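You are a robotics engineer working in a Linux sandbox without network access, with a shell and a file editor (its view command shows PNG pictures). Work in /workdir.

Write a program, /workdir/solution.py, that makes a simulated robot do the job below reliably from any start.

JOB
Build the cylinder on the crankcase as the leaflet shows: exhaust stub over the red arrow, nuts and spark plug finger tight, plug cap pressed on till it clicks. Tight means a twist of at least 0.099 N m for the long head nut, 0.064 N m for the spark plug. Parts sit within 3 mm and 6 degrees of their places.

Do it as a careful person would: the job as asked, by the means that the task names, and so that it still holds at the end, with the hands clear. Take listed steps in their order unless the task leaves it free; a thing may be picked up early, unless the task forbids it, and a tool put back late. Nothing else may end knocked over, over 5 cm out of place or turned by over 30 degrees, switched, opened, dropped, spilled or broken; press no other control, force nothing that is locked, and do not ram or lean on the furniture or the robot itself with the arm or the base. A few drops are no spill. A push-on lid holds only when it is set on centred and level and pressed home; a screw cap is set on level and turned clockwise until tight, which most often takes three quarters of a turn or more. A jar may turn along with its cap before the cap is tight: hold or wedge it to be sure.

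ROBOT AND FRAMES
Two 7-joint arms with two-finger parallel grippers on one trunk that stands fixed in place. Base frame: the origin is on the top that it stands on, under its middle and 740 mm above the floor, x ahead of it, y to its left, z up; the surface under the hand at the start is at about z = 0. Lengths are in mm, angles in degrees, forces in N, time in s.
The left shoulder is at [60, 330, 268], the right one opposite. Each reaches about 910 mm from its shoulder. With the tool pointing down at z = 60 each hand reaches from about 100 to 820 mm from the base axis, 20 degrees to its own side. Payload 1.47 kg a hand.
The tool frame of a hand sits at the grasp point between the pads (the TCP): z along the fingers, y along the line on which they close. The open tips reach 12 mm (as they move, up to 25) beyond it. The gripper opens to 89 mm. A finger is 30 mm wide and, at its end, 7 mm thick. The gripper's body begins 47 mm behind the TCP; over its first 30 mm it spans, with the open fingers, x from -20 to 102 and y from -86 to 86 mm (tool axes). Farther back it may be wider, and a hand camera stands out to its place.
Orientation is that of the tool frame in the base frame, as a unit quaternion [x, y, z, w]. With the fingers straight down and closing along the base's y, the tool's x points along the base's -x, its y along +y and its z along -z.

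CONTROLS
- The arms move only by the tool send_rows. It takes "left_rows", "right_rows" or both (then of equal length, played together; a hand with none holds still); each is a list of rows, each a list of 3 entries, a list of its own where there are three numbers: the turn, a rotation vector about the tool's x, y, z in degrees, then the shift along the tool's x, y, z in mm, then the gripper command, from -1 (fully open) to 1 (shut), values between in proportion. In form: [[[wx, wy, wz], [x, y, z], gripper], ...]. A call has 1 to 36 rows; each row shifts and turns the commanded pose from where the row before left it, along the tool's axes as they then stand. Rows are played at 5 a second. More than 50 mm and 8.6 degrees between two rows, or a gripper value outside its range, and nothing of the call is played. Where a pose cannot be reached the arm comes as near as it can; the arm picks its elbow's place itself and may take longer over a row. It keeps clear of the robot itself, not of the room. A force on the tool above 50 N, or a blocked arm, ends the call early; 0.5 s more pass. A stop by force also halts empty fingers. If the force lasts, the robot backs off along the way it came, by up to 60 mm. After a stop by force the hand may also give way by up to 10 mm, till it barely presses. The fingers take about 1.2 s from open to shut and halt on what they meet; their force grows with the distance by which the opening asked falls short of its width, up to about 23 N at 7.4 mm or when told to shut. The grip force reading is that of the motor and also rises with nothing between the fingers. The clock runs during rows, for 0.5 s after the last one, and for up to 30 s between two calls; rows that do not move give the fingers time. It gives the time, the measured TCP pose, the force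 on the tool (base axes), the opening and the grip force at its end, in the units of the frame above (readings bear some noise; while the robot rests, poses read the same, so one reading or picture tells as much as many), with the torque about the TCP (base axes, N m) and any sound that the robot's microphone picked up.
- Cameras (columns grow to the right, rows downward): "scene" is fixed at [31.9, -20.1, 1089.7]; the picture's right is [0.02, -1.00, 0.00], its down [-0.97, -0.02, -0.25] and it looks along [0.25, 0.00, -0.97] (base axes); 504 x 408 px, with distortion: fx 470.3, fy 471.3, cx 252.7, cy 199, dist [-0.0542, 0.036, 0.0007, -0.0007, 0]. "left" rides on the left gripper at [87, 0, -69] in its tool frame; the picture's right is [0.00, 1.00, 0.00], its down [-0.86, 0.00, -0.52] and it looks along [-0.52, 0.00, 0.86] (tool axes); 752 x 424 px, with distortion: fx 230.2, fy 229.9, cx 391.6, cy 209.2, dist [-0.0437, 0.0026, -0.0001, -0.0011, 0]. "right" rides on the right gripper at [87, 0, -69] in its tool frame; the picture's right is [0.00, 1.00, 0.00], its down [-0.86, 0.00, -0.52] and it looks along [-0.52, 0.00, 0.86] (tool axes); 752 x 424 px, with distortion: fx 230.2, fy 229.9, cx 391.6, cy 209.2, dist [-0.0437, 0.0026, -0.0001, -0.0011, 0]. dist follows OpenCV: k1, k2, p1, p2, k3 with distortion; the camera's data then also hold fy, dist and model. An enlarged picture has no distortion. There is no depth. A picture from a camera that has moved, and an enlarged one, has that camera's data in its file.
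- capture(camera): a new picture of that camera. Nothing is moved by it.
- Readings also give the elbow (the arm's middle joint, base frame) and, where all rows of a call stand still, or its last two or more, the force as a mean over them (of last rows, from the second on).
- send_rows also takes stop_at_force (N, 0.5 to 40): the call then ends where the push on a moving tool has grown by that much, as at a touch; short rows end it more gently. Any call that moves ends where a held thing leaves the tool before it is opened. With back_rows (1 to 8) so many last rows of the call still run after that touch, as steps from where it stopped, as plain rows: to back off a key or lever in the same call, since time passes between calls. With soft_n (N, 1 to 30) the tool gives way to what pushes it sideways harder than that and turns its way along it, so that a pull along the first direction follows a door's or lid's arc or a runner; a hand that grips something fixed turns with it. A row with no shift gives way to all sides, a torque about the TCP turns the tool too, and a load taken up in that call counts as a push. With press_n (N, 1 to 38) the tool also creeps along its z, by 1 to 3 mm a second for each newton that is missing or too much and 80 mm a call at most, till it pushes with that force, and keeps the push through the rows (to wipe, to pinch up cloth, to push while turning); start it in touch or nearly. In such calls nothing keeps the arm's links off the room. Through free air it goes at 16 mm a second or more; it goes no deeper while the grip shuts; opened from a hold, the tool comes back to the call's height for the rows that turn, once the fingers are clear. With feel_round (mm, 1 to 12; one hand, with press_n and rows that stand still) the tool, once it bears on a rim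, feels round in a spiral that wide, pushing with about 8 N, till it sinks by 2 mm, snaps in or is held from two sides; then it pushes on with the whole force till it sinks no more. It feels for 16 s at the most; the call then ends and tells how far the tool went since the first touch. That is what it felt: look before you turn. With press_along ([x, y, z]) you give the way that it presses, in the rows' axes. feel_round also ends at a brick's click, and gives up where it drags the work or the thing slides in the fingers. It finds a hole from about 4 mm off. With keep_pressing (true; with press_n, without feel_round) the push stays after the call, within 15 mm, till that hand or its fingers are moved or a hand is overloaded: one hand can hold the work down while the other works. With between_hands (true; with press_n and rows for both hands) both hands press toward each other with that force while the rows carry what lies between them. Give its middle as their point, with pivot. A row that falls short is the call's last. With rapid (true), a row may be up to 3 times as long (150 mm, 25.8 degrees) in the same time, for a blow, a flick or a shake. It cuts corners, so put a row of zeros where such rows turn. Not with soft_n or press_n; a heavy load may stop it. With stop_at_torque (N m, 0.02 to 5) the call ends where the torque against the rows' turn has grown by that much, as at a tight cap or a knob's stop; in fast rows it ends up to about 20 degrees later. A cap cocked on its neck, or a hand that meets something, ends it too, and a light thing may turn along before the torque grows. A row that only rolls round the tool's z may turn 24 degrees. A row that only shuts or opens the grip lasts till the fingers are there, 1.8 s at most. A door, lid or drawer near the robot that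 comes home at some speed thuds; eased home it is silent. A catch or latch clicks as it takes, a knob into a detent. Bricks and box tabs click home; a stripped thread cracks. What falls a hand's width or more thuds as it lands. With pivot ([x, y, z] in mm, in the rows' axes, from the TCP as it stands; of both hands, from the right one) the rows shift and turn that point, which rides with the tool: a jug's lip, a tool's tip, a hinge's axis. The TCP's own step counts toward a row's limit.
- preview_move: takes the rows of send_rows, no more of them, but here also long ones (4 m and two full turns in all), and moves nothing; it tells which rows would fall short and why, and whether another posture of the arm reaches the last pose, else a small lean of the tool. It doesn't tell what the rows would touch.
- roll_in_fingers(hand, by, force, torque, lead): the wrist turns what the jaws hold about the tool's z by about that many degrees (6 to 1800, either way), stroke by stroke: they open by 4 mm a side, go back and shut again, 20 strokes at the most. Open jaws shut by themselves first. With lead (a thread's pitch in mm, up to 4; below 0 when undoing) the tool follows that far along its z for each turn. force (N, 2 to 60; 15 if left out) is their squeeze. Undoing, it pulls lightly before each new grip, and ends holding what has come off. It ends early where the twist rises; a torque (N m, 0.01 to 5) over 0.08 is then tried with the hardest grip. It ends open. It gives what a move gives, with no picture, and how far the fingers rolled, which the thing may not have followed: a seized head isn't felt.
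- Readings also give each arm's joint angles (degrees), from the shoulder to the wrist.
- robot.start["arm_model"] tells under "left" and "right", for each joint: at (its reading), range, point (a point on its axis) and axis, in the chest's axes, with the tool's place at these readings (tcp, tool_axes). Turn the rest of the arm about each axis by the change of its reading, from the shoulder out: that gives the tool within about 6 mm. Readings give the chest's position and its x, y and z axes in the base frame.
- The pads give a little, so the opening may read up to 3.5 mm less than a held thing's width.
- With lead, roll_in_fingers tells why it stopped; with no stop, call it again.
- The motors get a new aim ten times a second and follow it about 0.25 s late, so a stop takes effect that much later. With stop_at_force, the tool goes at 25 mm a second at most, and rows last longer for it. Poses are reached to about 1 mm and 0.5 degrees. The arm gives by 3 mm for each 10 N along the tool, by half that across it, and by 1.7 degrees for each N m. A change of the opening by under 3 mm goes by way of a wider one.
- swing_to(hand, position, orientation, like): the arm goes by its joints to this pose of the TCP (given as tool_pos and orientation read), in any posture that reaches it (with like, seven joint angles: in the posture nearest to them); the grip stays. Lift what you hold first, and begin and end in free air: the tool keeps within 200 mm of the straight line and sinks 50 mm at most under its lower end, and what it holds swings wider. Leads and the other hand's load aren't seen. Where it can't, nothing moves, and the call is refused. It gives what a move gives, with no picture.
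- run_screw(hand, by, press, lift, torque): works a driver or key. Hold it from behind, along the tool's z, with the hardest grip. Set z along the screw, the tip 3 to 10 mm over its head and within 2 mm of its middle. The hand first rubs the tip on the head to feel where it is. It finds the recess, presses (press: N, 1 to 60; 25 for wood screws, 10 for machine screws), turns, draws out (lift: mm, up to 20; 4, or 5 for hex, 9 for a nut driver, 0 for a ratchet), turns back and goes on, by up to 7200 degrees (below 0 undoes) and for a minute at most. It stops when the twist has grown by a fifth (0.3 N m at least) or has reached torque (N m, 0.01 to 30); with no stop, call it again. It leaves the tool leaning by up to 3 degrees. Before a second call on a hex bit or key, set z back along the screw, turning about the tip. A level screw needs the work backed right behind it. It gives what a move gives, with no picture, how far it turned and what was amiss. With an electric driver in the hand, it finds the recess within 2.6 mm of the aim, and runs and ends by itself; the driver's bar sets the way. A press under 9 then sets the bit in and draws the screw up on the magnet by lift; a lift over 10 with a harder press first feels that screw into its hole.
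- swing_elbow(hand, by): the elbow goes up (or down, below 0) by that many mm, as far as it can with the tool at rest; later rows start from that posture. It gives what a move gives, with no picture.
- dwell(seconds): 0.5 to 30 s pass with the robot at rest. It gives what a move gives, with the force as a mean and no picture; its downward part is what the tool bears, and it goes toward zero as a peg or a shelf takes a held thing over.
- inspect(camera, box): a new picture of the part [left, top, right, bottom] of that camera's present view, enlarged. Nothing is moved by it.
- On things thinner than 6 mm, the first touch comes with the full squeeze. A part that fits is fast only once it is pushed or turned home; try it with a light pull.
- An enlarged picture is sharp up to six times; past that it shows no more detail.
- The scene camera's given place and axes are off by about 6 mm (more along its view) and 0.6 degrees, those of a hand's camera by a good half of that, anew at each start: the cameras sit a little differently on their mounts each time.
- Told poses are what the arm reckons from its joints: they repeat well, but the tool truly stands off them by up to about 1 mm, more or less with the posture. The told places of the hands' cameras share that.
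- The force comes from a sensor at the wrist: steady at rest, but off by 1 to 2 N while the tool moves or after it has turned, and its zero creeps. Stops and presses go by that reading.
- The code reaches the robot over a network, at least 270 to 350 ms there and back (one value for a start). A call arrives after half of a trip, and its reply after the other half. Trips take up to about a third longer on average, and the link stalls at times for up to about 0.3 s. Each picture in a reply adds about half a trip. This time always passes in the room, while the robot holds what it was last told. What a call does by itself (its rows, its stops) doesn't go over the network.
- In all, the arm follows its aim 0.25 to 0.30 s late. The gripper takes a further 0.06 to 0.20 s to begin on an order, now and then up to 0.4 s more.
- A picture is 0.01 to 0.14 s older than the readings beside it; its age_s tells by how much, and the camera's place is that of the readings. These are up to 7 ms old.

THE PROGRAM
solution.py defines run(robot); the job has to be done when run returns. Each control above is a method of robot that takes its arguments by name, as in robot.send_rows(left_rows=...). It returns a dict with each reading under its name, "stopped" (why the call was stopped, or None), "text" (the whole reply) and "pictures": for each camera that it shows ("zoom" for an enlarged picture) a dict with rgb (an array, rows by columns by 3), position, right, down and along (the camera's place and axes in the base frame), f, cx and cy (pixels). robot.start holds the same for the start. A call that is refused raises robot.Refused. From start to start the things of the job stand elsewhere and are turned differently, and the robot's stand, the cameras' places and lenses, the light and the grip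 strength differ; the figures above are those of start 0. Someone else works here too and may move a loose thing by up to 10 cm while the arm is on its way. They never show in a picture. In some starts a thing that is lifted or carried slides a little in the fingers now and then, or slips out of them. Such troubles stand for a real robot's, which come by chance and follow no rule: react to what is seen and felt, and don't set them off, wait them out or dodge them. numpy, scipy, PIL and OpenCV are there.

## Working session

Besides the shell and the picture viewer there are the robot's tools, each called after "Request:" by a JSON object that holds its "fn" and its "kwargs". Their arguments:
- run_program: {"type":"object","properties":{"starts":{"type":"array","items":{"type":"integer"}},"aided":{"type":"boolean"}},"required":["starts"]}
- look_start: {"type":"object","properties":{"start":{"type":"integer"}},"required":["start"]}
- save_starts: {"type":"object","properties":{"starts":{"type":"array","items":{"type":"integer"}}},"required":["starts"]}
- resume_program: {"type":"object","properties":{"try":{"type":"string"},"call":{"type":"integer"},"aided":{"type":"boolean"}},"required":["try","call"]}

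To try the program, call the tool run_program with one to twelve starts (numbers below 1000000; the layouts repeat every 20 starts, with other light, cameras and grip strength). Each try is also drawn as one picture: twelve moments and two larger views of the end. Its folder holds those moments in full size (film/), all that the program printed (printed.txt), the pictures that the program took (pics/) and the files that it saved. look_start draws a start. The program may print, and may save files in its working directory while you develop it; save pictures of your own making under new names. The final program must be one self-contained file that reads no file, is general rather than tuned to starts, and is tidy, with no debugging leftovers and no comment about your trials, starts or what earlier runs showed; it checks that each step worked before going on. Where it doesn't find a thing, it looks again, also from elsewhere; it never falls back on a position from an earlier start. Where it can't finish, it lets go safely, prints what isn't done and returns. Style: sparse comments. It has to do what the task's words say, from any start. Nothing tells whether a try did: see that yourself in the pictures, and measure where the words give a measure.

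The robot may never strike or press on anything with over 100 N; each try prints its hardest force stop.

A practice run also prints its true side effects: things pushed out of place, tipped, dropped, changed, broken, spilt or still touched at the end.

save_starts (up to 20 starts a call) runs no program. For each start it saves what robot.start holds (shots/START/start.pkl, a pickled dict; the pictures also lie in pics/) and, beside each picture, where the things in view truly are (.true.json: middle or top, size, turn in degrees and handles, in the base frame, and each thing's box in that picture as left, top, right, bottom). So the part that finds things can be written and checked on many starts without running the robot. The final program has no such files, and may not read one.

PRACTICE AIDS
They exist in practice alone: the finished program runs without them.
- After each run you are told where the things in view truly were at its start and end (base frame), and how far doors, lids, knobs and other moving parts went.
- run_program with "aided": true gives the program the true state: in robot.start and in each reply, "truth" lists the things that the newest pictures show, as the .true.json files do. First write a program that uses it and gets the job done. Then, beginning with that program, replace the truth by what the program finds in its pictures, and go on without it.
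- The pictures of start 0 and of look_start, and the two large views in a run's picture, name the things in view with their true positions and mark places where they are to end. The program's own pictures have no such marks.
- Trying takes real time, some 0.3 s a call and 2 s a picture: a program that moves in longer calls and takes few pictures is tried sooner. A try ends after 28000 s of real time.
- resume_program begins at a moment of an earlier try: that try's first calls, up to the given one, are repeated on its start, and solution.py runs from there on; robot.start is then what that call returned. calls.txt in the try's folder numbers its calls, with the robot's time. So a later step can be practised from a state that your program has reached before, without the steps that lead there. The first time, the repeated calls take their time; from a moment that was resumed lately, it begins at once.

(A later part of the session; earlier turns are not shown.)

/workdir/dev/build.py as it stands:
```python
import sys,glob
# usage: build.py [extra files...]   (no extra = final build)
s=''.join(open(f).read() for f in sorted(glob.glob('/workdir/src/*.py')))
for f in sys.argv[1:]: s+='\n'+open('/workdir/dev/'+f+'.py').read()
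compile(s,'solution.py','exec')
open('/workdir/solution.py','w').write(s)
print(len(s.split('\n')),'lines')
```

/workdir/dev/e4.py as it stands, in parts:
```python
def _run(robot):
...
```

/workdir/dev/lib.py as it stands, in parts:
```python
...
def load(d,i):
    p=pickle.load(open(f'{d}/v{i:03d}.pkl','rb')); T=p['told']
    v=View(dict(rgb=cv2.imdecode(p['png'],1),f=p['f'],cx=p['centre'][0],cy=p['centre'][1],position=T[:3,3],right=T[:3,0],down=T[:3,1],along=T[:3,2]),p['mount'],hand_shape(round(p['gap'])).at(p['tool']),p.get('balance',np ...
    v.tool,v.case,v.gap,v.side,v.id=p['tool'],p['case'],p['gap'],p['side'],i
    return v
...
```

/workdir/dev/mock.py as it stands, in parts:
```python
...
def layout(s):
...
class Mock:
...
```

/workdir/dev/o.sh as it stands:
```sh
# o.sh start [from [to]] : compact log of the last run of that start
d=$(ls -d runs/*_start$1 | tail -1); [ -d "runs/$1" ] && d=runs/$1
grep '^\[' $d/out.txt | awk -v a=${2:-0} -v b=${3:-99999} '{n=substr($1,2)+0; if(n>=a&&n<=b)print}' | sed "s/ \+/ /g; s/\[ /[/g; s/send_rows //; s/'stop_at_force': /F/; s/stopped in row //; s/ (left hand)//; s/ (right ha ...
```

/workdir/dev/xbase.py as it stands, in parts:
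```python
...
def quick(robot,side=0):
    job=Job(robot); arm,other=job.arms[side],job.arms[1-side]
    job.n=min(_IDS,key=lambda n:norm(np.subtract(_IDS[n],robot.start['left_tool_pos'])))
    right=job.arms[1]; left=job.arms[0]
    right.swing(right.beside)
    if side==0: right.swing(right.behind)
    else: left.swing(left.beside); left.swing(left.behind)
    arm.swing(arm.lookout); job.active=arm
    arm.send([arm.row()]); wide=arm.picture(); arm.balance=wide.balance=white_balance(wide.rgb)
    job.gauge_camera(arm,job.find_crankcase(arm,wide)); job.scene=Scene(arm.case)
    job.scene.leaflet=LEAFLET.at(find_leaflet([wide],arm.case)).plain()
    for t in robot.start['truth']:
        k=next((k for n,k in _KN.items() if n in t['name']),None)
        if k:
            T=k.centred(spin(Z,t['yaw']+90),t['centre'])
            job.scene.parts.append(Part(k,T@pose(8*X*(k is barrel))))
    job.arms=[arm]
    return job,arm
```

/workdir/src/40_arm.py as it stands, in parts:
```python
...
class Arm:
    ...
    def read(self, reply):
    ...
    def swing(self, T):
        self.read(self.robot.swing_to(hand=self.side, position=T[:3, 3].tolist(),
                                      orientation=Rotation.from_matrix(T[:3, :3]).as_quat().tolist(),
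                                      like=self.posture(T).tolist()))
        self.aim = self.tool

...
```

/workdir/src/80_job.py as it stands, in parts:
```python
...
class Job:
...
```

Request:
{"fn": "run_program", "kwargs": {"starts": [4,2,12,10,6], "aided": true}}

```text
start 4: the program ran to its end; ended at 29 s after 11 calls; force stops 0; side effects: none; picture: runs/016_start4/film.png
truly, at the start (base frame, mm): green base gasket middle [283.0, 395.0, 18.0], turned -90.0 degrees; black cylinder barrel middle [409.0, 276.0, 43.0], turned 47.0 degrees; copper head gasket middle [410.0, 395.0, 18.0], turned -90.0 degrees; cylinder head middle [248.0, 275.0, 22.0], turned -100.0 degrees; hollow dowel middle [351.0, -136.0, 17.0], turned -59.0 degrees; hollow dowel middle [172.0, -22.0, 7.0], turned -8.0 degrees; head washer middle [260.0, -40.0, 18.0], turned -90.0 degrees; head washer middle [260.0, -95.0, 18.0], turned -90.0 degrees; head washer middle [260.0, -150.0, 18.0], turned -90.0 degrees; head washer middle [260.0, -205.0, 18.0], turned -90.0 degrees; long head nut middle [437.0, 132.0, 20.0], turned -112.0 degrees; long head nut middle [382.0, -33.0, 20.0], turned 76.0 degrees; long head nut middle [381.0, -192.0, 20.0], turned 28.0 degrees; long head nut middle [432.0, -17.0, 20.0], turned 104.0 degrees; spark plug middle [419.0, -98.0, 42.0], turned -147.0 degrees; red plug cap middle [424.0, -273.0, 38.0], turned -168.0 degrees
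truly, at the end (base frame, mm): green base gasket middle [283.0, 395.0, 18.0], turned -90.0 degrees; black cylinder barrel middle [409.0, 276.0, 43.0], turned 47.0 degrees; copper head gasket middle [410.0, 395.0, 18.0], turned -90.0 degrees; cylinder head middle [248.0, 275.0, 22.0], turned -100.0 degrees; hollow dowel middle [351.0, -136.0, 17.0], turned -59.0 degrees; hollow dowel middle [172.0, -22.0, 7.0], turned -8.0 degrees; head washer middle [260.0, -40.0, 18.0], turned -90.0 degrees; head washer middle [260.0, -95.0, 18.0], turned -90.0 degrees; head washer middle [260.0, -150.0, 18.0], turned -90.0 degrees; head washer middle [260.0, -205.0, 18.0], turned -90.0 degrees; long head nut middle [437.0, 132.0, 20.0], turned -112.0 degrees; long head nut middle [382.0, -33.0, 20.0], turned 76.0 degrees; long head nut middle [381.0, -192.0, 20.0], turned 28.0 degrees; long head nut middle [432.0, -17.0, 20.0], turned 104.0 degrees; spark plug middle [419.0, -98.0, 42.0], turned -147.0 degrees; red plug cap middle [424.0, -273.0, 38.0], turned -168.0 degrees
DEV ABORT IndexError('list index out of range')

start 2: the program ran to its end; ended at 31 s after 11 calls; force stops 0; side effects: none; picture: runs/016_start2/film.png
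truly, at the start (base frame, mm): green base gasket middle [283.0, 295.0, 18.0], turned -90.0 degrees; black cylinder barrel middle [409.0, 160.0, 43.0], turned -90.0 degrees; copper head gasket middle [410.0, 295.0, 18.0], turned -90.0 degrees; cylinder head middle [237.0, 174.0, 22.0], turned 131.0 degrees; hollow dowel middle [224.0, -338.0, 17.0], turned -136.0 degrees; hollow dowel middle [273.0, -103.0, 17.0], turned -151.0 degrees; head washer middle [260.0, -140.0, 18.0], turned -90.0 degrees; head washer middle [260.0, -195.0, 18.0], turned -90.0 degrees; head washer middle [260.0, -250.0, 18.0], turned -90.0 degrees; head washer middle [260.0, -305.0, 18.0], turned -90.0 degrees; long head nut middle [356.0, -187.0, 20.0], turned 125.0 degrees; long head nut middle [473.0, -233.0, 20.0], turned 65.0 degrees; long head nut middle [177.0, -336.0, 10.0], turned 8.0 degrees; long head nut middle [163.0, -154.0, 10.0], turned -73.0 degrees; spark plug middle [413.0, -88.0, 42.0], turned 57.0 degrees; red plug cap middle [241.0, -382.0, 38.0], turned -178.0 degrees
truly, at the end (base frame, mm): green base gasket middle [283.0, 295.0, 18.0], turned -90.0 degrees; black cylinder barrel middle [409.0, 160.0, 43.0], turned -90.0 degrees; copper head gasket middle [410.0, 295.0, 18.0], turned -90.0 degrees; cylinder head middle [237.0, 174.0, 22.0], turned 131.0 degrees; hollow dowel middle [224.0, -338.0, 17.0], turned -136.0 degrees; hollow dowel middle [273.0, -103.0, 17.0], turned -151.0 degrees; head washer middle [260.0, -140.0, 18.0], turned -90.0 degrees; head washer middle [260.0, -195.0, 18.0], turned -90.0 degrees; head washer middle [260.0, -250.0, 18.0], turned -90.0 degrees; head washer middle [260.0, -305.0, 18.0], turned -90.0 degrees; long head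 nut middle [356.0, -187.0, 20.0], turned 125.0 degrees; long head nut middle [473.0, -233.0, 20.0], turned 65.0 degrees; long head nut middle [177.0, -336.0, 10.0], turned 8.0 degrees; long head nut middle [163.0, -154.0, 10.0], turned -73.0 degrees; spark plug middle [413.0, -88.0, 42.0], turned 57.0 degrees; red plug cap middle [241.0, -382.0, 38.0], turned -178.0 degrees
DEV ABORT IndexError('list index out of range')

start 12: the program ran to its end; ended at 30 s after 11 calls; force stops 0; side effects: none; picture: runs/016_start12/film.png
truly, at the start (base frame, mm): green base gasket middle [233.0, 295.0, 18.0], turned -90.0 degrees; black cylinder barrel middle [359.0, 160.0, 43.0], turned -90.0 degrees; copper head gasket middle [360.0, 295.0, 18.0], turned -90.0 degrees; cylinder head middle [122.0, 131.0, 18.0], turned -66.0 degrees; hollow dowel middle [418.0, -28.0, 17.0], turned 158.0 degrees; hollow dowel middle [386.0, -93.0, 17.0], turned 17.0 degrees; head washer middle [210.0, -140.0, 18.0], turned -90.0 degrees; head washer middle [210.0, -195.0, 18.0], turned -90.0 degrees; head washer middle [210.0, -250.0, 18.0], turned -90.0 degrees; head washer middle [210.0, -305.0, 18.0], turned -90.0 degrees; long head nut middle [178.0, -113.0, 20.0], turned 7.0 degrees; long head nut middle [129.0, -121.0, 10.0], turned 105.0 degrees; long head nut middle [371.0, -180.0, 20.0], turned -144.0 degrees; long head nut middle [177.0, -150.0, 20.0], turned 95.0 degrees; spark plug middle [442.0, -294.0, 32.0], turned 149.0 degrees; red plug cap middle [239.0, -357.0, 38.0], turned -171.0 degrees
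truly, at the end (base frame, mm): green base gasket middle [233.0, 295.0, 18.0], turned -90.0 degrees; black cylinder barrel middle [359.0, 160.0, 43.0], turned -90.0 degrees; copper head gasket middle [360.0, 295.0, 18.0], turned -90.0 degrees; cylinder head middle [122.0, 131.0, 18.0], turned -66.0 degrees; hollow dowel middle [418.0, -28.0, 17.0], turned 158.0 degrees; hollow dowel middle [386.0, -93.0, 17.0], turned 17.0 degrees; head washer middle [210.0, -140.0, 18.0], turned -90.0 degrees; head washer middle [210.0, -195.0, 18.0], turned -90.0 degrees; head washer middle [210.0, -250.0, 18.0], turned -90.0 degrees; head washer middle [210.0, -305.0, 18.0], turned -90.0 degrees; long head nut middle [178.0, -113.0, 20.0], turned 7.0 degrees; long head nut middle [129.0, -121.0, 10.0], turned 105.0 degrees; long head nut middle [371.0, -180.0, 20.0], turned -144.0 degrees; long head nut middle [177.0, -150.0, 20.0], turned 95.0 degrees; spark plug middle [442.0, -294.0, 32.0], turned 149.0 degrees; red plug cap middle [239.0, -357.0, 38.0], turned -171.0 degrees
DEV ABORT IndexError('list index out of range')

start 10: the program ran to its end; ended at 29 s after 11 calls; force stops 0; side effects: none; picture: runs/016_start10/film.png
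truly, at the start (base frame, mm): green base gasket middle [283.0, 345.0, 18.0], turned -90.0 degrees; black cylinder barrel middle [403.0, 190.0, 43.0], turned 21.0 degrees; copper head gasket middle [410.0, 345.0, 18.0], turned -90.0 degrees; cylinder head middle [273.0, 180.0, 22.0], turned 91.0 degrees; hollow dowel middle [196.0, -101.0, 7.0], turned -35.0 degrees; hollow dowel middle [470.0, -130.0, 17.0], turned 1.0 degrees; head washer middle [260.0, -90.0, 18.0], turned -90.0 degrees; head washer middle [260.0, -145.0, 18.0], turned -90.0 degrees; head washer middle [260.0, -200.0, 18.0], turned -90.0 degrees; head washer middle [260.0, -255.0, 18.0], turned -90.0 degrees; long head nut middle [338.0, -287.0, 20.0], turned 164.0 degrees; long head nut middle [403.0, -131.0, 20.0], turned 167.0 degrees; long head nut middle [438.0, -227.0, 20.0], turned 92.0 degrees; long head nut middle [187.0, -248.0, 10.0], turned 126.0 degrees; spark plug middle [428.0, 45.0, 42.0], turned -128.0 degrees; red plug cap middle [200.0, -287.0, 28.0], turned 45.0 degrees
truly, at the end (base frame, mm): green base gasket middle [283.0, 345.0, 18.0], turned -90.0 degrees; black cylinder barrel middle [403.0, 190.0, 43.0], turned 21.0 degrees; copper head gasket middle [410.0, 345.0, 18.0], turned -90.0 degrees; cylinder head middle [273.0, 180.0, 22.0], turned 91.0 degrees; hollow dowel middle [196.0, -101.0, 7.0], turned -35.0 degrees; hollow dowel middle [470.0, -130.0, 17.0], turned 1.0 degrees; head washer middle [260.0, -90.0, 18.0], turned -90.0 degrees; head washer middle [260.0, -145.0, 18.0], turned -90.0 degrees; head washer middle [260.0, -200.0, 18.0], turned -90.0 degrees; head washer middle [260.0, -255.0, 18.0], turned -90.0 degrees; long head nut middle [338.0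, -287.0, 20.0], turned 164.0 degrees; long head nut middle [403.0, -131.0, 20.0], turned 167.0 degrees; long head nut middle [438.0, -227.0, 20.0], turned 92.0 degrees; long head nut middle [187.0, -248.0, 10.0], turned 126.0 degrees; spark plug middle [428.0, 45.0, 42.0], turned -128.0 degrees; red plug cap middle [200.0, -287.0, 28.0], turned 45.0 degrees
DEV ABORT IndexError('list index out of range')

start 6: the program ran to its end; ended at 30 s after 11 calls; force stops 0; side effects: none; picture: runs/016_start6/film.png
truly, at the start (base frame, mm): green base gasket middle [283.0, 345.0, 18.0], turned -90.0 degrees; black cylinder barrel middle [433.0, 58.0, 43.0], turned -178.0 degrees; copper head gasket middle [410.0, 345.0, 18.0], turned -90.0 degrees; cylinder head middle [203.0, 192.0, 21.0], turned -61.0 degrees; hollow dowel middle [164.0, -206.0, 7.0], turned -4.0 degrees; hollow dowel middle [179.0, 30.0, 7.0], turned -66.0 degrees; head washer middle [260.0, -90.0, 18.0], turned -90.0 degrees; head washer middle [260.0, -145.0, 18.0], turned -90.0 degrees; head washer middle [260.0, -200.0, 18.0], turned -90.0 degrees; head washer middle [260.0, -255.0, 18.0], turned -90.0 degrees; long head nut middle [223.0, -221.0, 20.0], turned 166.0 degrees; long head nut middle [392.0, -311.0, 20.0], turned 84.0 degrees; long head nut middle [334.0, -264.0, 20.0], turned -177.0 degrees; long head nut middle [435.0, -274.0, 20.0], turned -110.0 degrees; spark plug middle [451.0, -83.0, 42.0], turned -67.0 degrees; red plug cap middle [464.0, -165.0, 38.0], turned -61.0 degrees
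truly, at the end (base frame, mm): green base gasket middle [283.0, 345.0, 18.0], turned -90.0 degrees; black cylinder barrel middle [433.0, 58.0, 43.0], turned -178.0 degrees; copper head gasket middle [410.0, 345.0, 18.0], turned -90.0 degrees; cylinder head middle [203.0, 192.0, 21.0], turned -61.0 degrees; hollow dowel middle [164.0, -206.0, 7.0], turned -4.0 degrees; hollow dowel middle [179.0, 30.0, 7.0], turned -66.0 degrees; head washer middle [260.0, -90.0, 18.0], turned -90.0 degrees; head washer middle [260.0, -145.0, 18.0], turned -90.0 degrees; head washer middle [260.0, -200.0, 18.0], turned -90.0 degrees; head washer middle [260.0, -255.0, 18.0], turned -90.0 degrees; long head nut middle [223.0, -221.0, 20.0], turned 166.0 degrees; long head nut middle [392.0, -311.0, 20.0], turned 84.0 degrees; long head nut middle [334.0, -264.0, 20.0], turned -177.0 degrees; long head nut middle [435.0, -274.0, 20.0], turned -110.0 degrees; spark plug middle [451.0, -83.0, 42.0], turned -67.0 degrees; red plug cap middle [464.0, -165.0, 38.0], turned -61.0 degrees
DEV ABORT IndexError('list index out of range')
```

```bash
cd /workdir; for s in 4 2 12; do echo "--- $s"; sh dev/o.sh $s 17 | grep -v 'plan\|left_tool_pos'; done; W=900 sh dev/o.sh 4 | grep left_tool_pos;  for s in 10 6; do echo "--- $s"; W=330 sh dev/o.sh $s 17 | grep -v 'plan\|left_tool_pos'; done
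```

```text
--- 4
--- 2
--- 12
--- 10
--- 6
```

```bash
cd /workdir && cat dev/mock.py
```

```text
# kinematic mock of the robot: tests planner and flow on the truth layouts
exec(open('/workdir/dev/lib.py').read())
sys.path.insert(0,'/workdir/dev'); from truth import truth
KN={'barrel':barrel,'copper':head_gasket,'green':base_gasket,'cylinder head':head,'washer':washer,'dowel':dowel,'nut':nut,'cap':cap,'spark':plug}
AZ={(7,'spark plug'):179,(17,'spark plug'):0,(16,'plug cap'):0}
def layout(s):
    if glob.glob(f'/workdir/dev/scene{s}.pkl'):
        case,lf,parts=pickle.load(open(f'/workdir/dev/scene{s}.pkl','rb')); sc=Scene(case); sc.leaflet=Shape(lf)
        sc.parts=[Part(next(k for k in STEPS if k.name==n),T) for n,T in parts]; return sc
    ts=truth(s); g=[t for t in ts if 'green base' in t['name']][0]['centre']; case=pose([g[0]+17,g[1]-305,0]); sc=Scene(case)
    lf=[t for t in ts if 'leaflet' in t['name']]
    sc.leaflet=LEAFLET.at(pose([case[0,3]+219,case[1,3],0])).plain()
    for t in ts:
        k=next((k for n,k in KN.items() if n in t['name']),None)
        if not k: continue
        R=spin(Z,t['yaw']+90)
        if t['tilt']>35: R=spin(Z,AZ.get((s,k.name),t['yaw'])+90)@spin(X,t['tilt'])
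        elif t['tilt']: R=spin(Y,-t['tilt'])@R
        T=k.centred(R,t['centre'])
        if k is barrel: T=T@pose(8*X)
        if k.height<2: T[2,3]=17
        sc.parts.append(Part(k,T))
    return sc
class Mock:
    class Refused(Exception): pass
    def __init__(s,n):
        s.start=pickle.load(open(f'/workdir/shots/{n}/start.pkl','rb')); s.t=0; s.st=dict(s.start); s.notes=[]; s.width=None; s.floor=None
    def put(s,arm,T,gap=None):
        j=arm.posture(T,0)
        if j is None: s.notes.append(f'UNREACH {arm.side} {ps(T)}')
        else: s.st[arm.side+'_joint angles']=j
        s.st[arm.side+'_tool_pos']=T[:3,3].copy(); s.st[arm.side+'_orientation']=Rotation.from_matrix(T[:3,:3]).as_quat()
        if gap is not None: s.st[arm.side+'_finger_gap']=gap
    def send_rows(s,left_rows=None,right_rows=None,**o):
        arm=s.job.arms[left_rows is None]; T=arm.aim; rows=left_rows or right_rows; assert 0<len(rows)<=36; stop=None; s.t+=0.9
        for w,d,g in rows:
            assert norm(d)<=50 and (norm(w)<=8.6 or (norm(w[:2])<1e-6 and abs(w[2])<=24)),(w,d)
            T=T@pose(d,w); s.t+=0.2
            if 'stop_at_force' in o and arm.load and norm((T@arm.held-arm.case)[:2,3])<45:
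                k=arm.load.kind; fl={nut:173,plug:147.6,cap:169.3}.get(k,k.seats[0][2,3])
                if (T@arm.held)[2,3]<fl: T=shifted(T,Z*(fl-(T@arm.held)[2,3])); stop='touch'; break
        gap=OPEN*(1-g)/2
        s.put(arm,T,s.width if gap<1 else gap)
        return s.st|dict(stopped=stop,text='heard: snap')
    def swing_to(s,hand,position,orientation,like):
        T=pose(position); T[:3,:3]=Rotation.from_quat(orientation).as_matrix(); s.put(s.job.arms[hand=='right'],T); s.t+=3; return s.st|dict(stopped=None,text='')
    def roll_in_fingers(s,hand,**k):
        s.t+=15; s.st[hand+'_finger_gap']=21; return s.st|dict(stopped='torque asked',text='')
def trial(n,verbose):
    r=Mock(n); j=r.job=Job(r); j.scene=layout(n)
    for a in j.arms: a.case=j.scene.case
    j.arms[0].swing(j.arms[0].lookout); j.use(j.arms[1]); out=[]
    j.examine=lambda a,p:None; j.gauge_hold=lambda a:None; j.check=lambda *a:True
    g=j.grasp
    def grasp(part,plan):
        r.width=plan.grip.width; T=plan.way[-1]
        out.append(f'{part.kind.name.split()[-1][:4]}:{plan.arm.side[0]}{"" if plan.grip.use=="fit" else plan.grip.use+"%d"%(180-tilt_of(T))+"/"}{plan.cost:.0f}')
        if verbose: print(part.kind.name,plan.arm.side,plan.grip.use,round(plan.cost),ps(T),'->',ps(plan.goal@plan.grip.hand),f'roll {plan.arm.roll(T):.0f} {plan.arm.roll(plan.goal@plan.grip.hand):.0f} t={r.t:.0f}')
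        g(part,plan)
    j.grasp=grasp; t=time.time()
    for k in STEPS:
        for seat in k.seats:
            if not j.scene.loose(k): j.scene.add(k,seat); continue
            try: j.fit(k,seat)
            except Trouble as e:
                out.append(f'!!{e}'); j.active.load=None; j.scene.add(k,seat)
    j.rise()
    print(n,f'sim {r.t:.0f} cpu {time.time()-t:.0f}',' '.join(out),r.notes[:3],flush=True)
if __name__=='__main__':
    for n in map(int,sys.argv[1:]): trial(n,len(sys.argv)==2)
```

```bash
cd /workdir && sed -i 's/job.arms=\[arm\]/job.arms=[arm,arm]/' dev/xbase.py && cat > dev/dry.py <<'E'
# dry.py exp N.. : runs an experiment against the mock
import sys; A=sys.argv[1:]; __name__='dry'
exec(open('/workdir/dev/mock.py').read())
def log(*a): pass
def quick(r,side=0):
    j=r.job=Job(r); j.scene=layout(r.n); j.n=r.n
    for a in j.arms: a.case=j.scene.case
    arm=j.active=j.arms[side]; arm.swing(arm.lookout); j.arms=[arm,arm]
    j.examine=lambda a,p:None; j.gauge_hold=lambda a:None; j.check=lambda *a:True
    v=load('/workdir/runs/014_start7',49); arm.picture=lambda *a:v
    g=j.grasp
    def grasp(part,plan): r.width=plan.grip.width; g(part,plan)
    j.grasp=grasp
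    return j,arm
for f in 'swing_elbow','dwell','preview_move':
    if not hasattr(Mock,f): setattr(Mock,f,lambda s,**k:s.st|dict(stopped=None,text=''))
exec(open(f'/workdir/dev/{A[0]}.py').read())
for n in A[1:]:
    r=Mock(int(n)); r.n=int(n); _run(r); print(n,'ok',round(r.t),r.notes[:2])
E
python3 dev/dry.py e4 4 2 12 10 6 && python3 dev/build.py debug xbase e4
```

```text
4 ok 150 []
2 ok 151 []
12 ok 150 []
10 ok 71 []
6 ok 71 []
1693 lines
```

Request:
{"fn": "run_program", "kwargs": {"starts": [4,2,12,10,6], "aided": true}}

```text
start 4: the program ran to its end; ended at 188 s after 91 calls; force stops 0; side effects: te washer is still touched; picture: runs/017_start4/film.png
truly, at the start (base frame, mm): green base gasket middle [283.0, 395.0, 18.0], turned -90.0 degrees; black cylinder barrel middle [409.0, 276.0, 43.0], turned 47.0 degrees; copper head gasket middle [410.0, 395.0, 18.0], turned -90.0 degrees; cylinder head middle [248.0, 275.0, 22.0], turned -100.0 degrees; hollow dowel middle [351.0, -136.0, 17.0], turned -59.0 degrees; hollow dowel middle [172.0, -22.0, 7.0], turned -8.0 degrees; head washer middle [260.0, -40.0, 18.0], turned -90.0 degrees; head washer middle [260.0, -95.0, 18.0], turned -90.0 degrees; head washer middle [260.0, -150.0, 18.0], turned -90.0 degrees; head washer middle [260.0, -205.0, 18.0], turned -90.0 degrees; long head nut middle [437.0, 132.0, 20.0], turned -112.0 degrees; long head nut middle [382.0, -33.0, 20.0], turned 76.0 degrees; long head nut middle [381.0, -192.0, 20.0], turned 28.0 degrees; long head nut middle [432.0, -17.0, 20.0], turned 104.0 degrees; spark plug middle [419.0, -98.0, 42.0], turned -147.0 degrees; red plug cap middle [424.0, -273.0, 38.0], turned -168.0 degrees
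truly, at the end (base frame, mm): green base gasket middle [283.0, 395.0, 18.0], turned -90.0 degrees; black cylinder barrel middle [409.0, 276.0, 43.0], turned 47.0 degrees; copper head gasket middle [410.0, 395.0, 18.0], turned -90.0 degrees; cylinder head middle [248.0, 275.0, 22.0], turned -100.0 degrees; hollow dowel middle [351.0, -136.0, 17.0], turned -59.0 degrees; hollow dowel middle [172.0, -22.0, 7.0], turned -8.0 degrees; head washer middle [276.0, 119.0, 183.0], turned -74.0 degrees; head washer middle [260.0, -95.0, 18.0], turned -90.0 degrees; head washer middle [260.0, -150.0, 18.0], turned -90.0 degrees; head washer middle [260.0, -205.0, 18.0], turned -90.0 degrees; long head nut middle [437.0, 132.0, 20.0], turned -112.0 degrees; long head nut middle [382.0, -33.0, 20.0], turned 76.0 degrees; long head nut middle [381.0, -192.0, 20.0], turned 28.0 degrees; long head nut middle [432.0, -17.0, 20.0], turned 104.0 degrees; spark plug middle [419.0, -98.0, 42.0], turned -147.0 degrees; red plug cap middle [424.0, -273.0, 38.0], turned -168.0 degrees

start 2: the program ran to its end; ended at 195 s after 91 calls; force stops 0; side effects: te dowel is still touched; picture: runs/017_start2/film.png
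truly, at the start (base frame, mm): green base gasket middle [283.0, 295.0, 18.0], turned -90.0 degrees; black cylinder barrel middle [409.0, 160.0, 43.0], turned -90.0 degrees; copper head gasket middle [410.0, 295.0, 18.0], turned -90.0 degrees; cylinder head middle [237.0, 174.0, 22.0], turned 131.0 degrees; hollow dowel middle [224.0, -338.0, 17.0], turned -136.0 degrees; hollow dowel middle [273.0, -103.0, 17.0], turned -151.0 degrees; head washer middle [260.0, -140.0, 18.0], turned -90.0 degrees; head washer middle [260.0, -195.0, 18.0], turned -90.0 degrees; head washer middle [260.0, -250.0, 18.0], turned -90.0 degrees; head washer middle [260.0, -305.0, 18.0], turned -90.0 degrees; long head nut middle [356.0, -187.0, 20.0], turned 125.0 degrees; long head nut middle [473.0, -233.0, 20.0], turned 65.0 degrees; long head nut middle [177.0, -336.0, 10.0], turned 8.0 degrees; long head nut middle [163.0, -154.0, 10.0], turned -73.0 degrees; spark plug middle [413.0, -88.0, 42.0], turned 57.0 degrees; red plug cap middle [241.0, -382.0, 38.0], turned -178.0 degrees
truly, at the end (base frame, mm): green base gasket middle [283.0, 295.0, 18.0], turned -90.0 degrees; black cylinder barrel middle [409.0, 160.0, 43.0], turned -90.0 degrees; copper head gasket middle [410.0, 295.0, 18.0], turned -90.0 degrees; cylinder head middle [237.0, 174.0, 22.0], turned 131.0 degrees; hollow dowel middle [224.0, -338.0, 17.0], turned -136.0 degrees; hollow dowel middle [271.0, 21.0, 188.0], turned -152.0 degrees; head washer middle [260.0, -140.0, 18.0], turned -90.0 degrees; head washer middle [260.0, -195.0, 18.0], turned -90.0 degrees; head washer middle [260.0, -250.0, 18.0], turned -90.0 degrees; head washer middle [260.0, -305.0, 18.0], turned -90.0 degrees; long head nut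 middle [356.0, -187.0, 20.0], turned 125.0 degrees; long head nut middle [473.0, -233.0, 20.0], turned 65.0 degrees; long head nut middle [177.0, -336.0, 10.0], turned 8.0 degrees; long head nut middle [163.0, -154.0, 10.0], turned -73.0 degrees; spark plug middle [413.0, -88.0, 42.0], turned 57.0 degrees; red plug cap middle [241.0, -382.0, 38.0], turned -178.0 degrees

start 12: the program ran to its end; ended at 187 s after 91 calls; force stops 0; side effects: te nut is still touched; picture: runs/017_start12/film.png
truly, at the start (base frame, mm): green base gasket middle [233.0, 295.0, 18.0], turned -90.0 degrees; black cylinder barrel middle [359.0, 160.0, 43.0], turned -90.0 degrees; copper head gasket middle [360.0, 295.0, 18.0], turned -90.0 degrees; cylinder head middle [122.0, 131.0, 18.0], turned -66.0 degrees; hollow dowel middle [418.0, -28.0, 17.0], turned 158.0 degrees; hollow dowel middle [386.0, -93.0, 17.0], turned 17.0 degrees; head washer middle [210.0, -140.0, 18.0], turned -90.0 degrees; head washer middle [210.0, -195.0, 18.0], turned -90.0 degrees; head washer middle [210.0, -250.0, 18.0], turned -90.0 degrees; head washer middle [210.0, -305.0, 18.0], turned -90.0 degrees; long head nut middle [178.0, -113.0, 20.0], turned 7.0 degrees; long head nut middle [129.0, -121.0, 10.0], turned 105.0 degrees; long head nut middle [371.0, -180.0, 20.0], turned -144.0 degrees; long head nut middle [177.0, -150.0, 20.0], turned 95.0 degrees; spark plug middle [442.0, -294.0, 32.0], turned 149.0 degrees; red plug cap middle [239.0, -357.0, 38.0], turned -171.0 degrees
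truly, at the end (base frame, mm): green base gasket middle [233.0, 295.0, 18.0], turned -90.0 degrees; black cylinder barrel middle [359.0, 160.0, 43.0], turned -90.0 degrees; copper head gasket middle [360.0, 295.0, 18.0], turned -90.0 degrees; cylinder head middle [122.0, 131.0, 18.0], turned -66.0 degrees; hollow dowel middle [418.0, -28.0, 17.0], turned 158.0 degrees; hollow dowel middle [386.0, -93.0, 17.0], turned 17.0 degrees; head washer middle [210.0, -140.0, 18.0], turned -90.0 degrees; head washer middle [210.0, -195.0, 18.0], turned -90.0 degrees; head washer middle [210.0, -250.0, 18.0], turned -90.0 degrees; head washer middle [210.0, -305.0, 18.0], turned -90.0 degrees; long head nut middle [221.0, 17.0, 191.0], turned 17.0 degrees; long head nut middle [129.0, -121.0, 10.0], turned 105.0 degrees; long head nut middle [371.0, -180.0, 20.0], turned -144.0 degrees; long head nut middle [177.0, -150.0, 20.0], turned 95.0 degrees; spark plug middle [442.0, -294.0, 32.0], turned 149.0 degrees; red plug cap middle [239.0, -357.0, 38.0], turned -171.0 degrees

start 10: the program ran to its end; ended at 154 s after 54 calls; force stops 0; side effects: te washer is still touched; picture: runs/017_start10/film.png
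truly, at the start (base frame, mm): green base gasket middle [283.0, 345.0, 18.0], turned -90.0 degrees; black cylinder barrel middle [403.0, 190.0, 43.0], turned 21.0 degrees; copper head gasket middle [410.0, 345.0, 18.0], turned -90.0 degrees; cylinder head middle [273.0, 180.0, 22.0], turned 91.0 degrees; hollow dowel middle [196.0, -101.0, 7.0], turned -35.0 degrees; hollow dowel middle [470.0, -130.0, 17.0], turned 1.0 degrees; head washer middle [260.0, -90.0, 18.0], turned -90.0 degrees; head washer middle [260.0, -145.0, 18.0], turned -90.0 degrees; head washer middle [260.0, -200.0, 18.0], turned -90.0 degrees; head washer middle [260.0, -255.0, 18.0], turned -90.0 degrees; long head nut middle [338.0, -287.0, 20.0], turned 164.0 degrees; long head nut middle [403.0, -131.0, 20.0], turned 167.0 degrees; long head nut middle [438.0, -227.0, 20.0], turned 92.0 degrees; long head nut middle [187.0, -248.0, 10.0], turned 126.0 degrees; spark plug middle [428.0, 45.0, 42.0], turned -128.0 degrees; red plug cap middle [200.0, -287.0, 28.0], turned 45.0 degrees
truly, at the end (base frame, mm): green base gasket middle [283.0, 345.0, 18.0], turned -90.0 degrees; black cylinder barrel middle [403.0, 190.0, 43.0], turned 21.0 degrees; copper head gasket middle [410.0, 345.0, 18.0], turned -90.0 degrees; cylinder head middle [273.0, 180.0, 22.0], turned 91.0 degrees; hollow dowel middle [196.0, -101.0, 7.0], turned -35.0 degrees; hollow dowel middle [470.0, -130.0, 17.0], turned 1.0 degrees; head washer middle [270.0, 70.0, 177.0], turned -78.0 degrees; head washer middle [260.0, -145.0, 18.0], turned -90.0 degrees; head washer middle [260.0, -200.0, 18.0], turned -90.0 degrees; head washer middle [260.0, -255.0, 18.0], turned -90.0 degrees; long head nut middle [338.0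, -287.0, 20.0], turned 164.0 degrees; long head nut middle [403.0, -131.0, 20.0], turned 167.0 degrees; long head nut middle [438.0, -227.0, 20.0], turned 92.0 degrees; long head nut middle [187.0, -248.0, 10.0], turned 126.0 degrees; spark plug middle [428.0, 45.0, 42.0], turned -128.0 degrees; red plug cap middle [200.0, -287.0, 28.0], turned 45.0 degrees

start 6: the program ran to its end; ended at 168 s after 54 calls; force stops 0; side effects: te dowel is still touched; picture: runs/017_start6/film.png
truly, at the start (base frame, mm): green base gasket middle [283.0, 345.0, 18.0], turned -90.0 degrees; black cylinder barrel middle [433.0, 58.0, 43.0], turned -178.0 degrees; copper head gasket middle [410.0, 345.0, 18.0], turned -90.0 degrees; cylinder head middle [203.0, 192.0, 21.0], turned -61.0 degrees; hollow dowel middle [164.0, -206.0, 7.0], turned -4.0 degrees; hollow dowel middle [179.0, 30.0, 7.0], turned -66.0 degrees; head washer middle [260.0, -90.0, 18.0], turned -90.0 degrees; head washer middle [260.0, -145.0, 18.0], turned -90.0 degrees; head washer middle [260.0, -200.0, 18.0], turned -90.0 degrees; head washer middle [260.0, -255.0, 18.0], turned -90.0 degrees; long head nut middle [223.0, -221.0, 20.0], turned 166.0 degrees; long head nut middle [392.0, -311.0, 20.0], turned 84.0 degrees; long head nut middle [334.0, -264.0, 20.0], turned -177.0 degrees; long head nut middle [435.0, -274.0, 20.0], turned -110.0 degrees; spark plug middle [451.0, -83.0, 42.0], turned -67.0 degrees; red plug cap middle [464.0, -165.0, 38.0], turned -61.0 degrees
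truly, at the end (base frame, mm): green base gasket middle [283.0, 345.0, 18.0], turned -90.0 degrees; black cylinder barrel middle [433.0, 58.0, 43.0], turned -178.0 degrees; copper head gasket middle [410.0, 345.0, 18.0], turned -90.0 degrees; cylinder head middle [203.0, 192.0, 21.0], turned -61.0 degrees; hollow dowel middle [164.0, -206.0, 7.0], turned -4.0 degrees; hollow dowel middle [270.0, 69.0, 186.0], turned -61.0 degrees; head washer middle [260.0, -90.0, 18.0], turned -90.0 degrees; head washer middle [260.0, -145.0, 18.0], turned -90.0 degrees; head washer middle [260.0, -200.0, 18.0], turned -90.0 degrees; head washer middle [260.0, -255.0, 18.0], turned -90.0 degrees; long head nut middle [223.0, -221.0, 20.0], turned 166.0 degrees; long head nut middle [392.0, -311.0, 20.0], turned 84.0 degrees; long head nut middle [334.0, -264.0, 20.0], turned -177.0 degrees; long head nut middle [435.0, -274.0, 20.0], turned -110.0 degrees; spark plug middle [451.0, -83.0, 42.0], turned -67.0 degrees; red plug cap middle [464.0, -165.0, 38.0], turned -61.0 degrees
```

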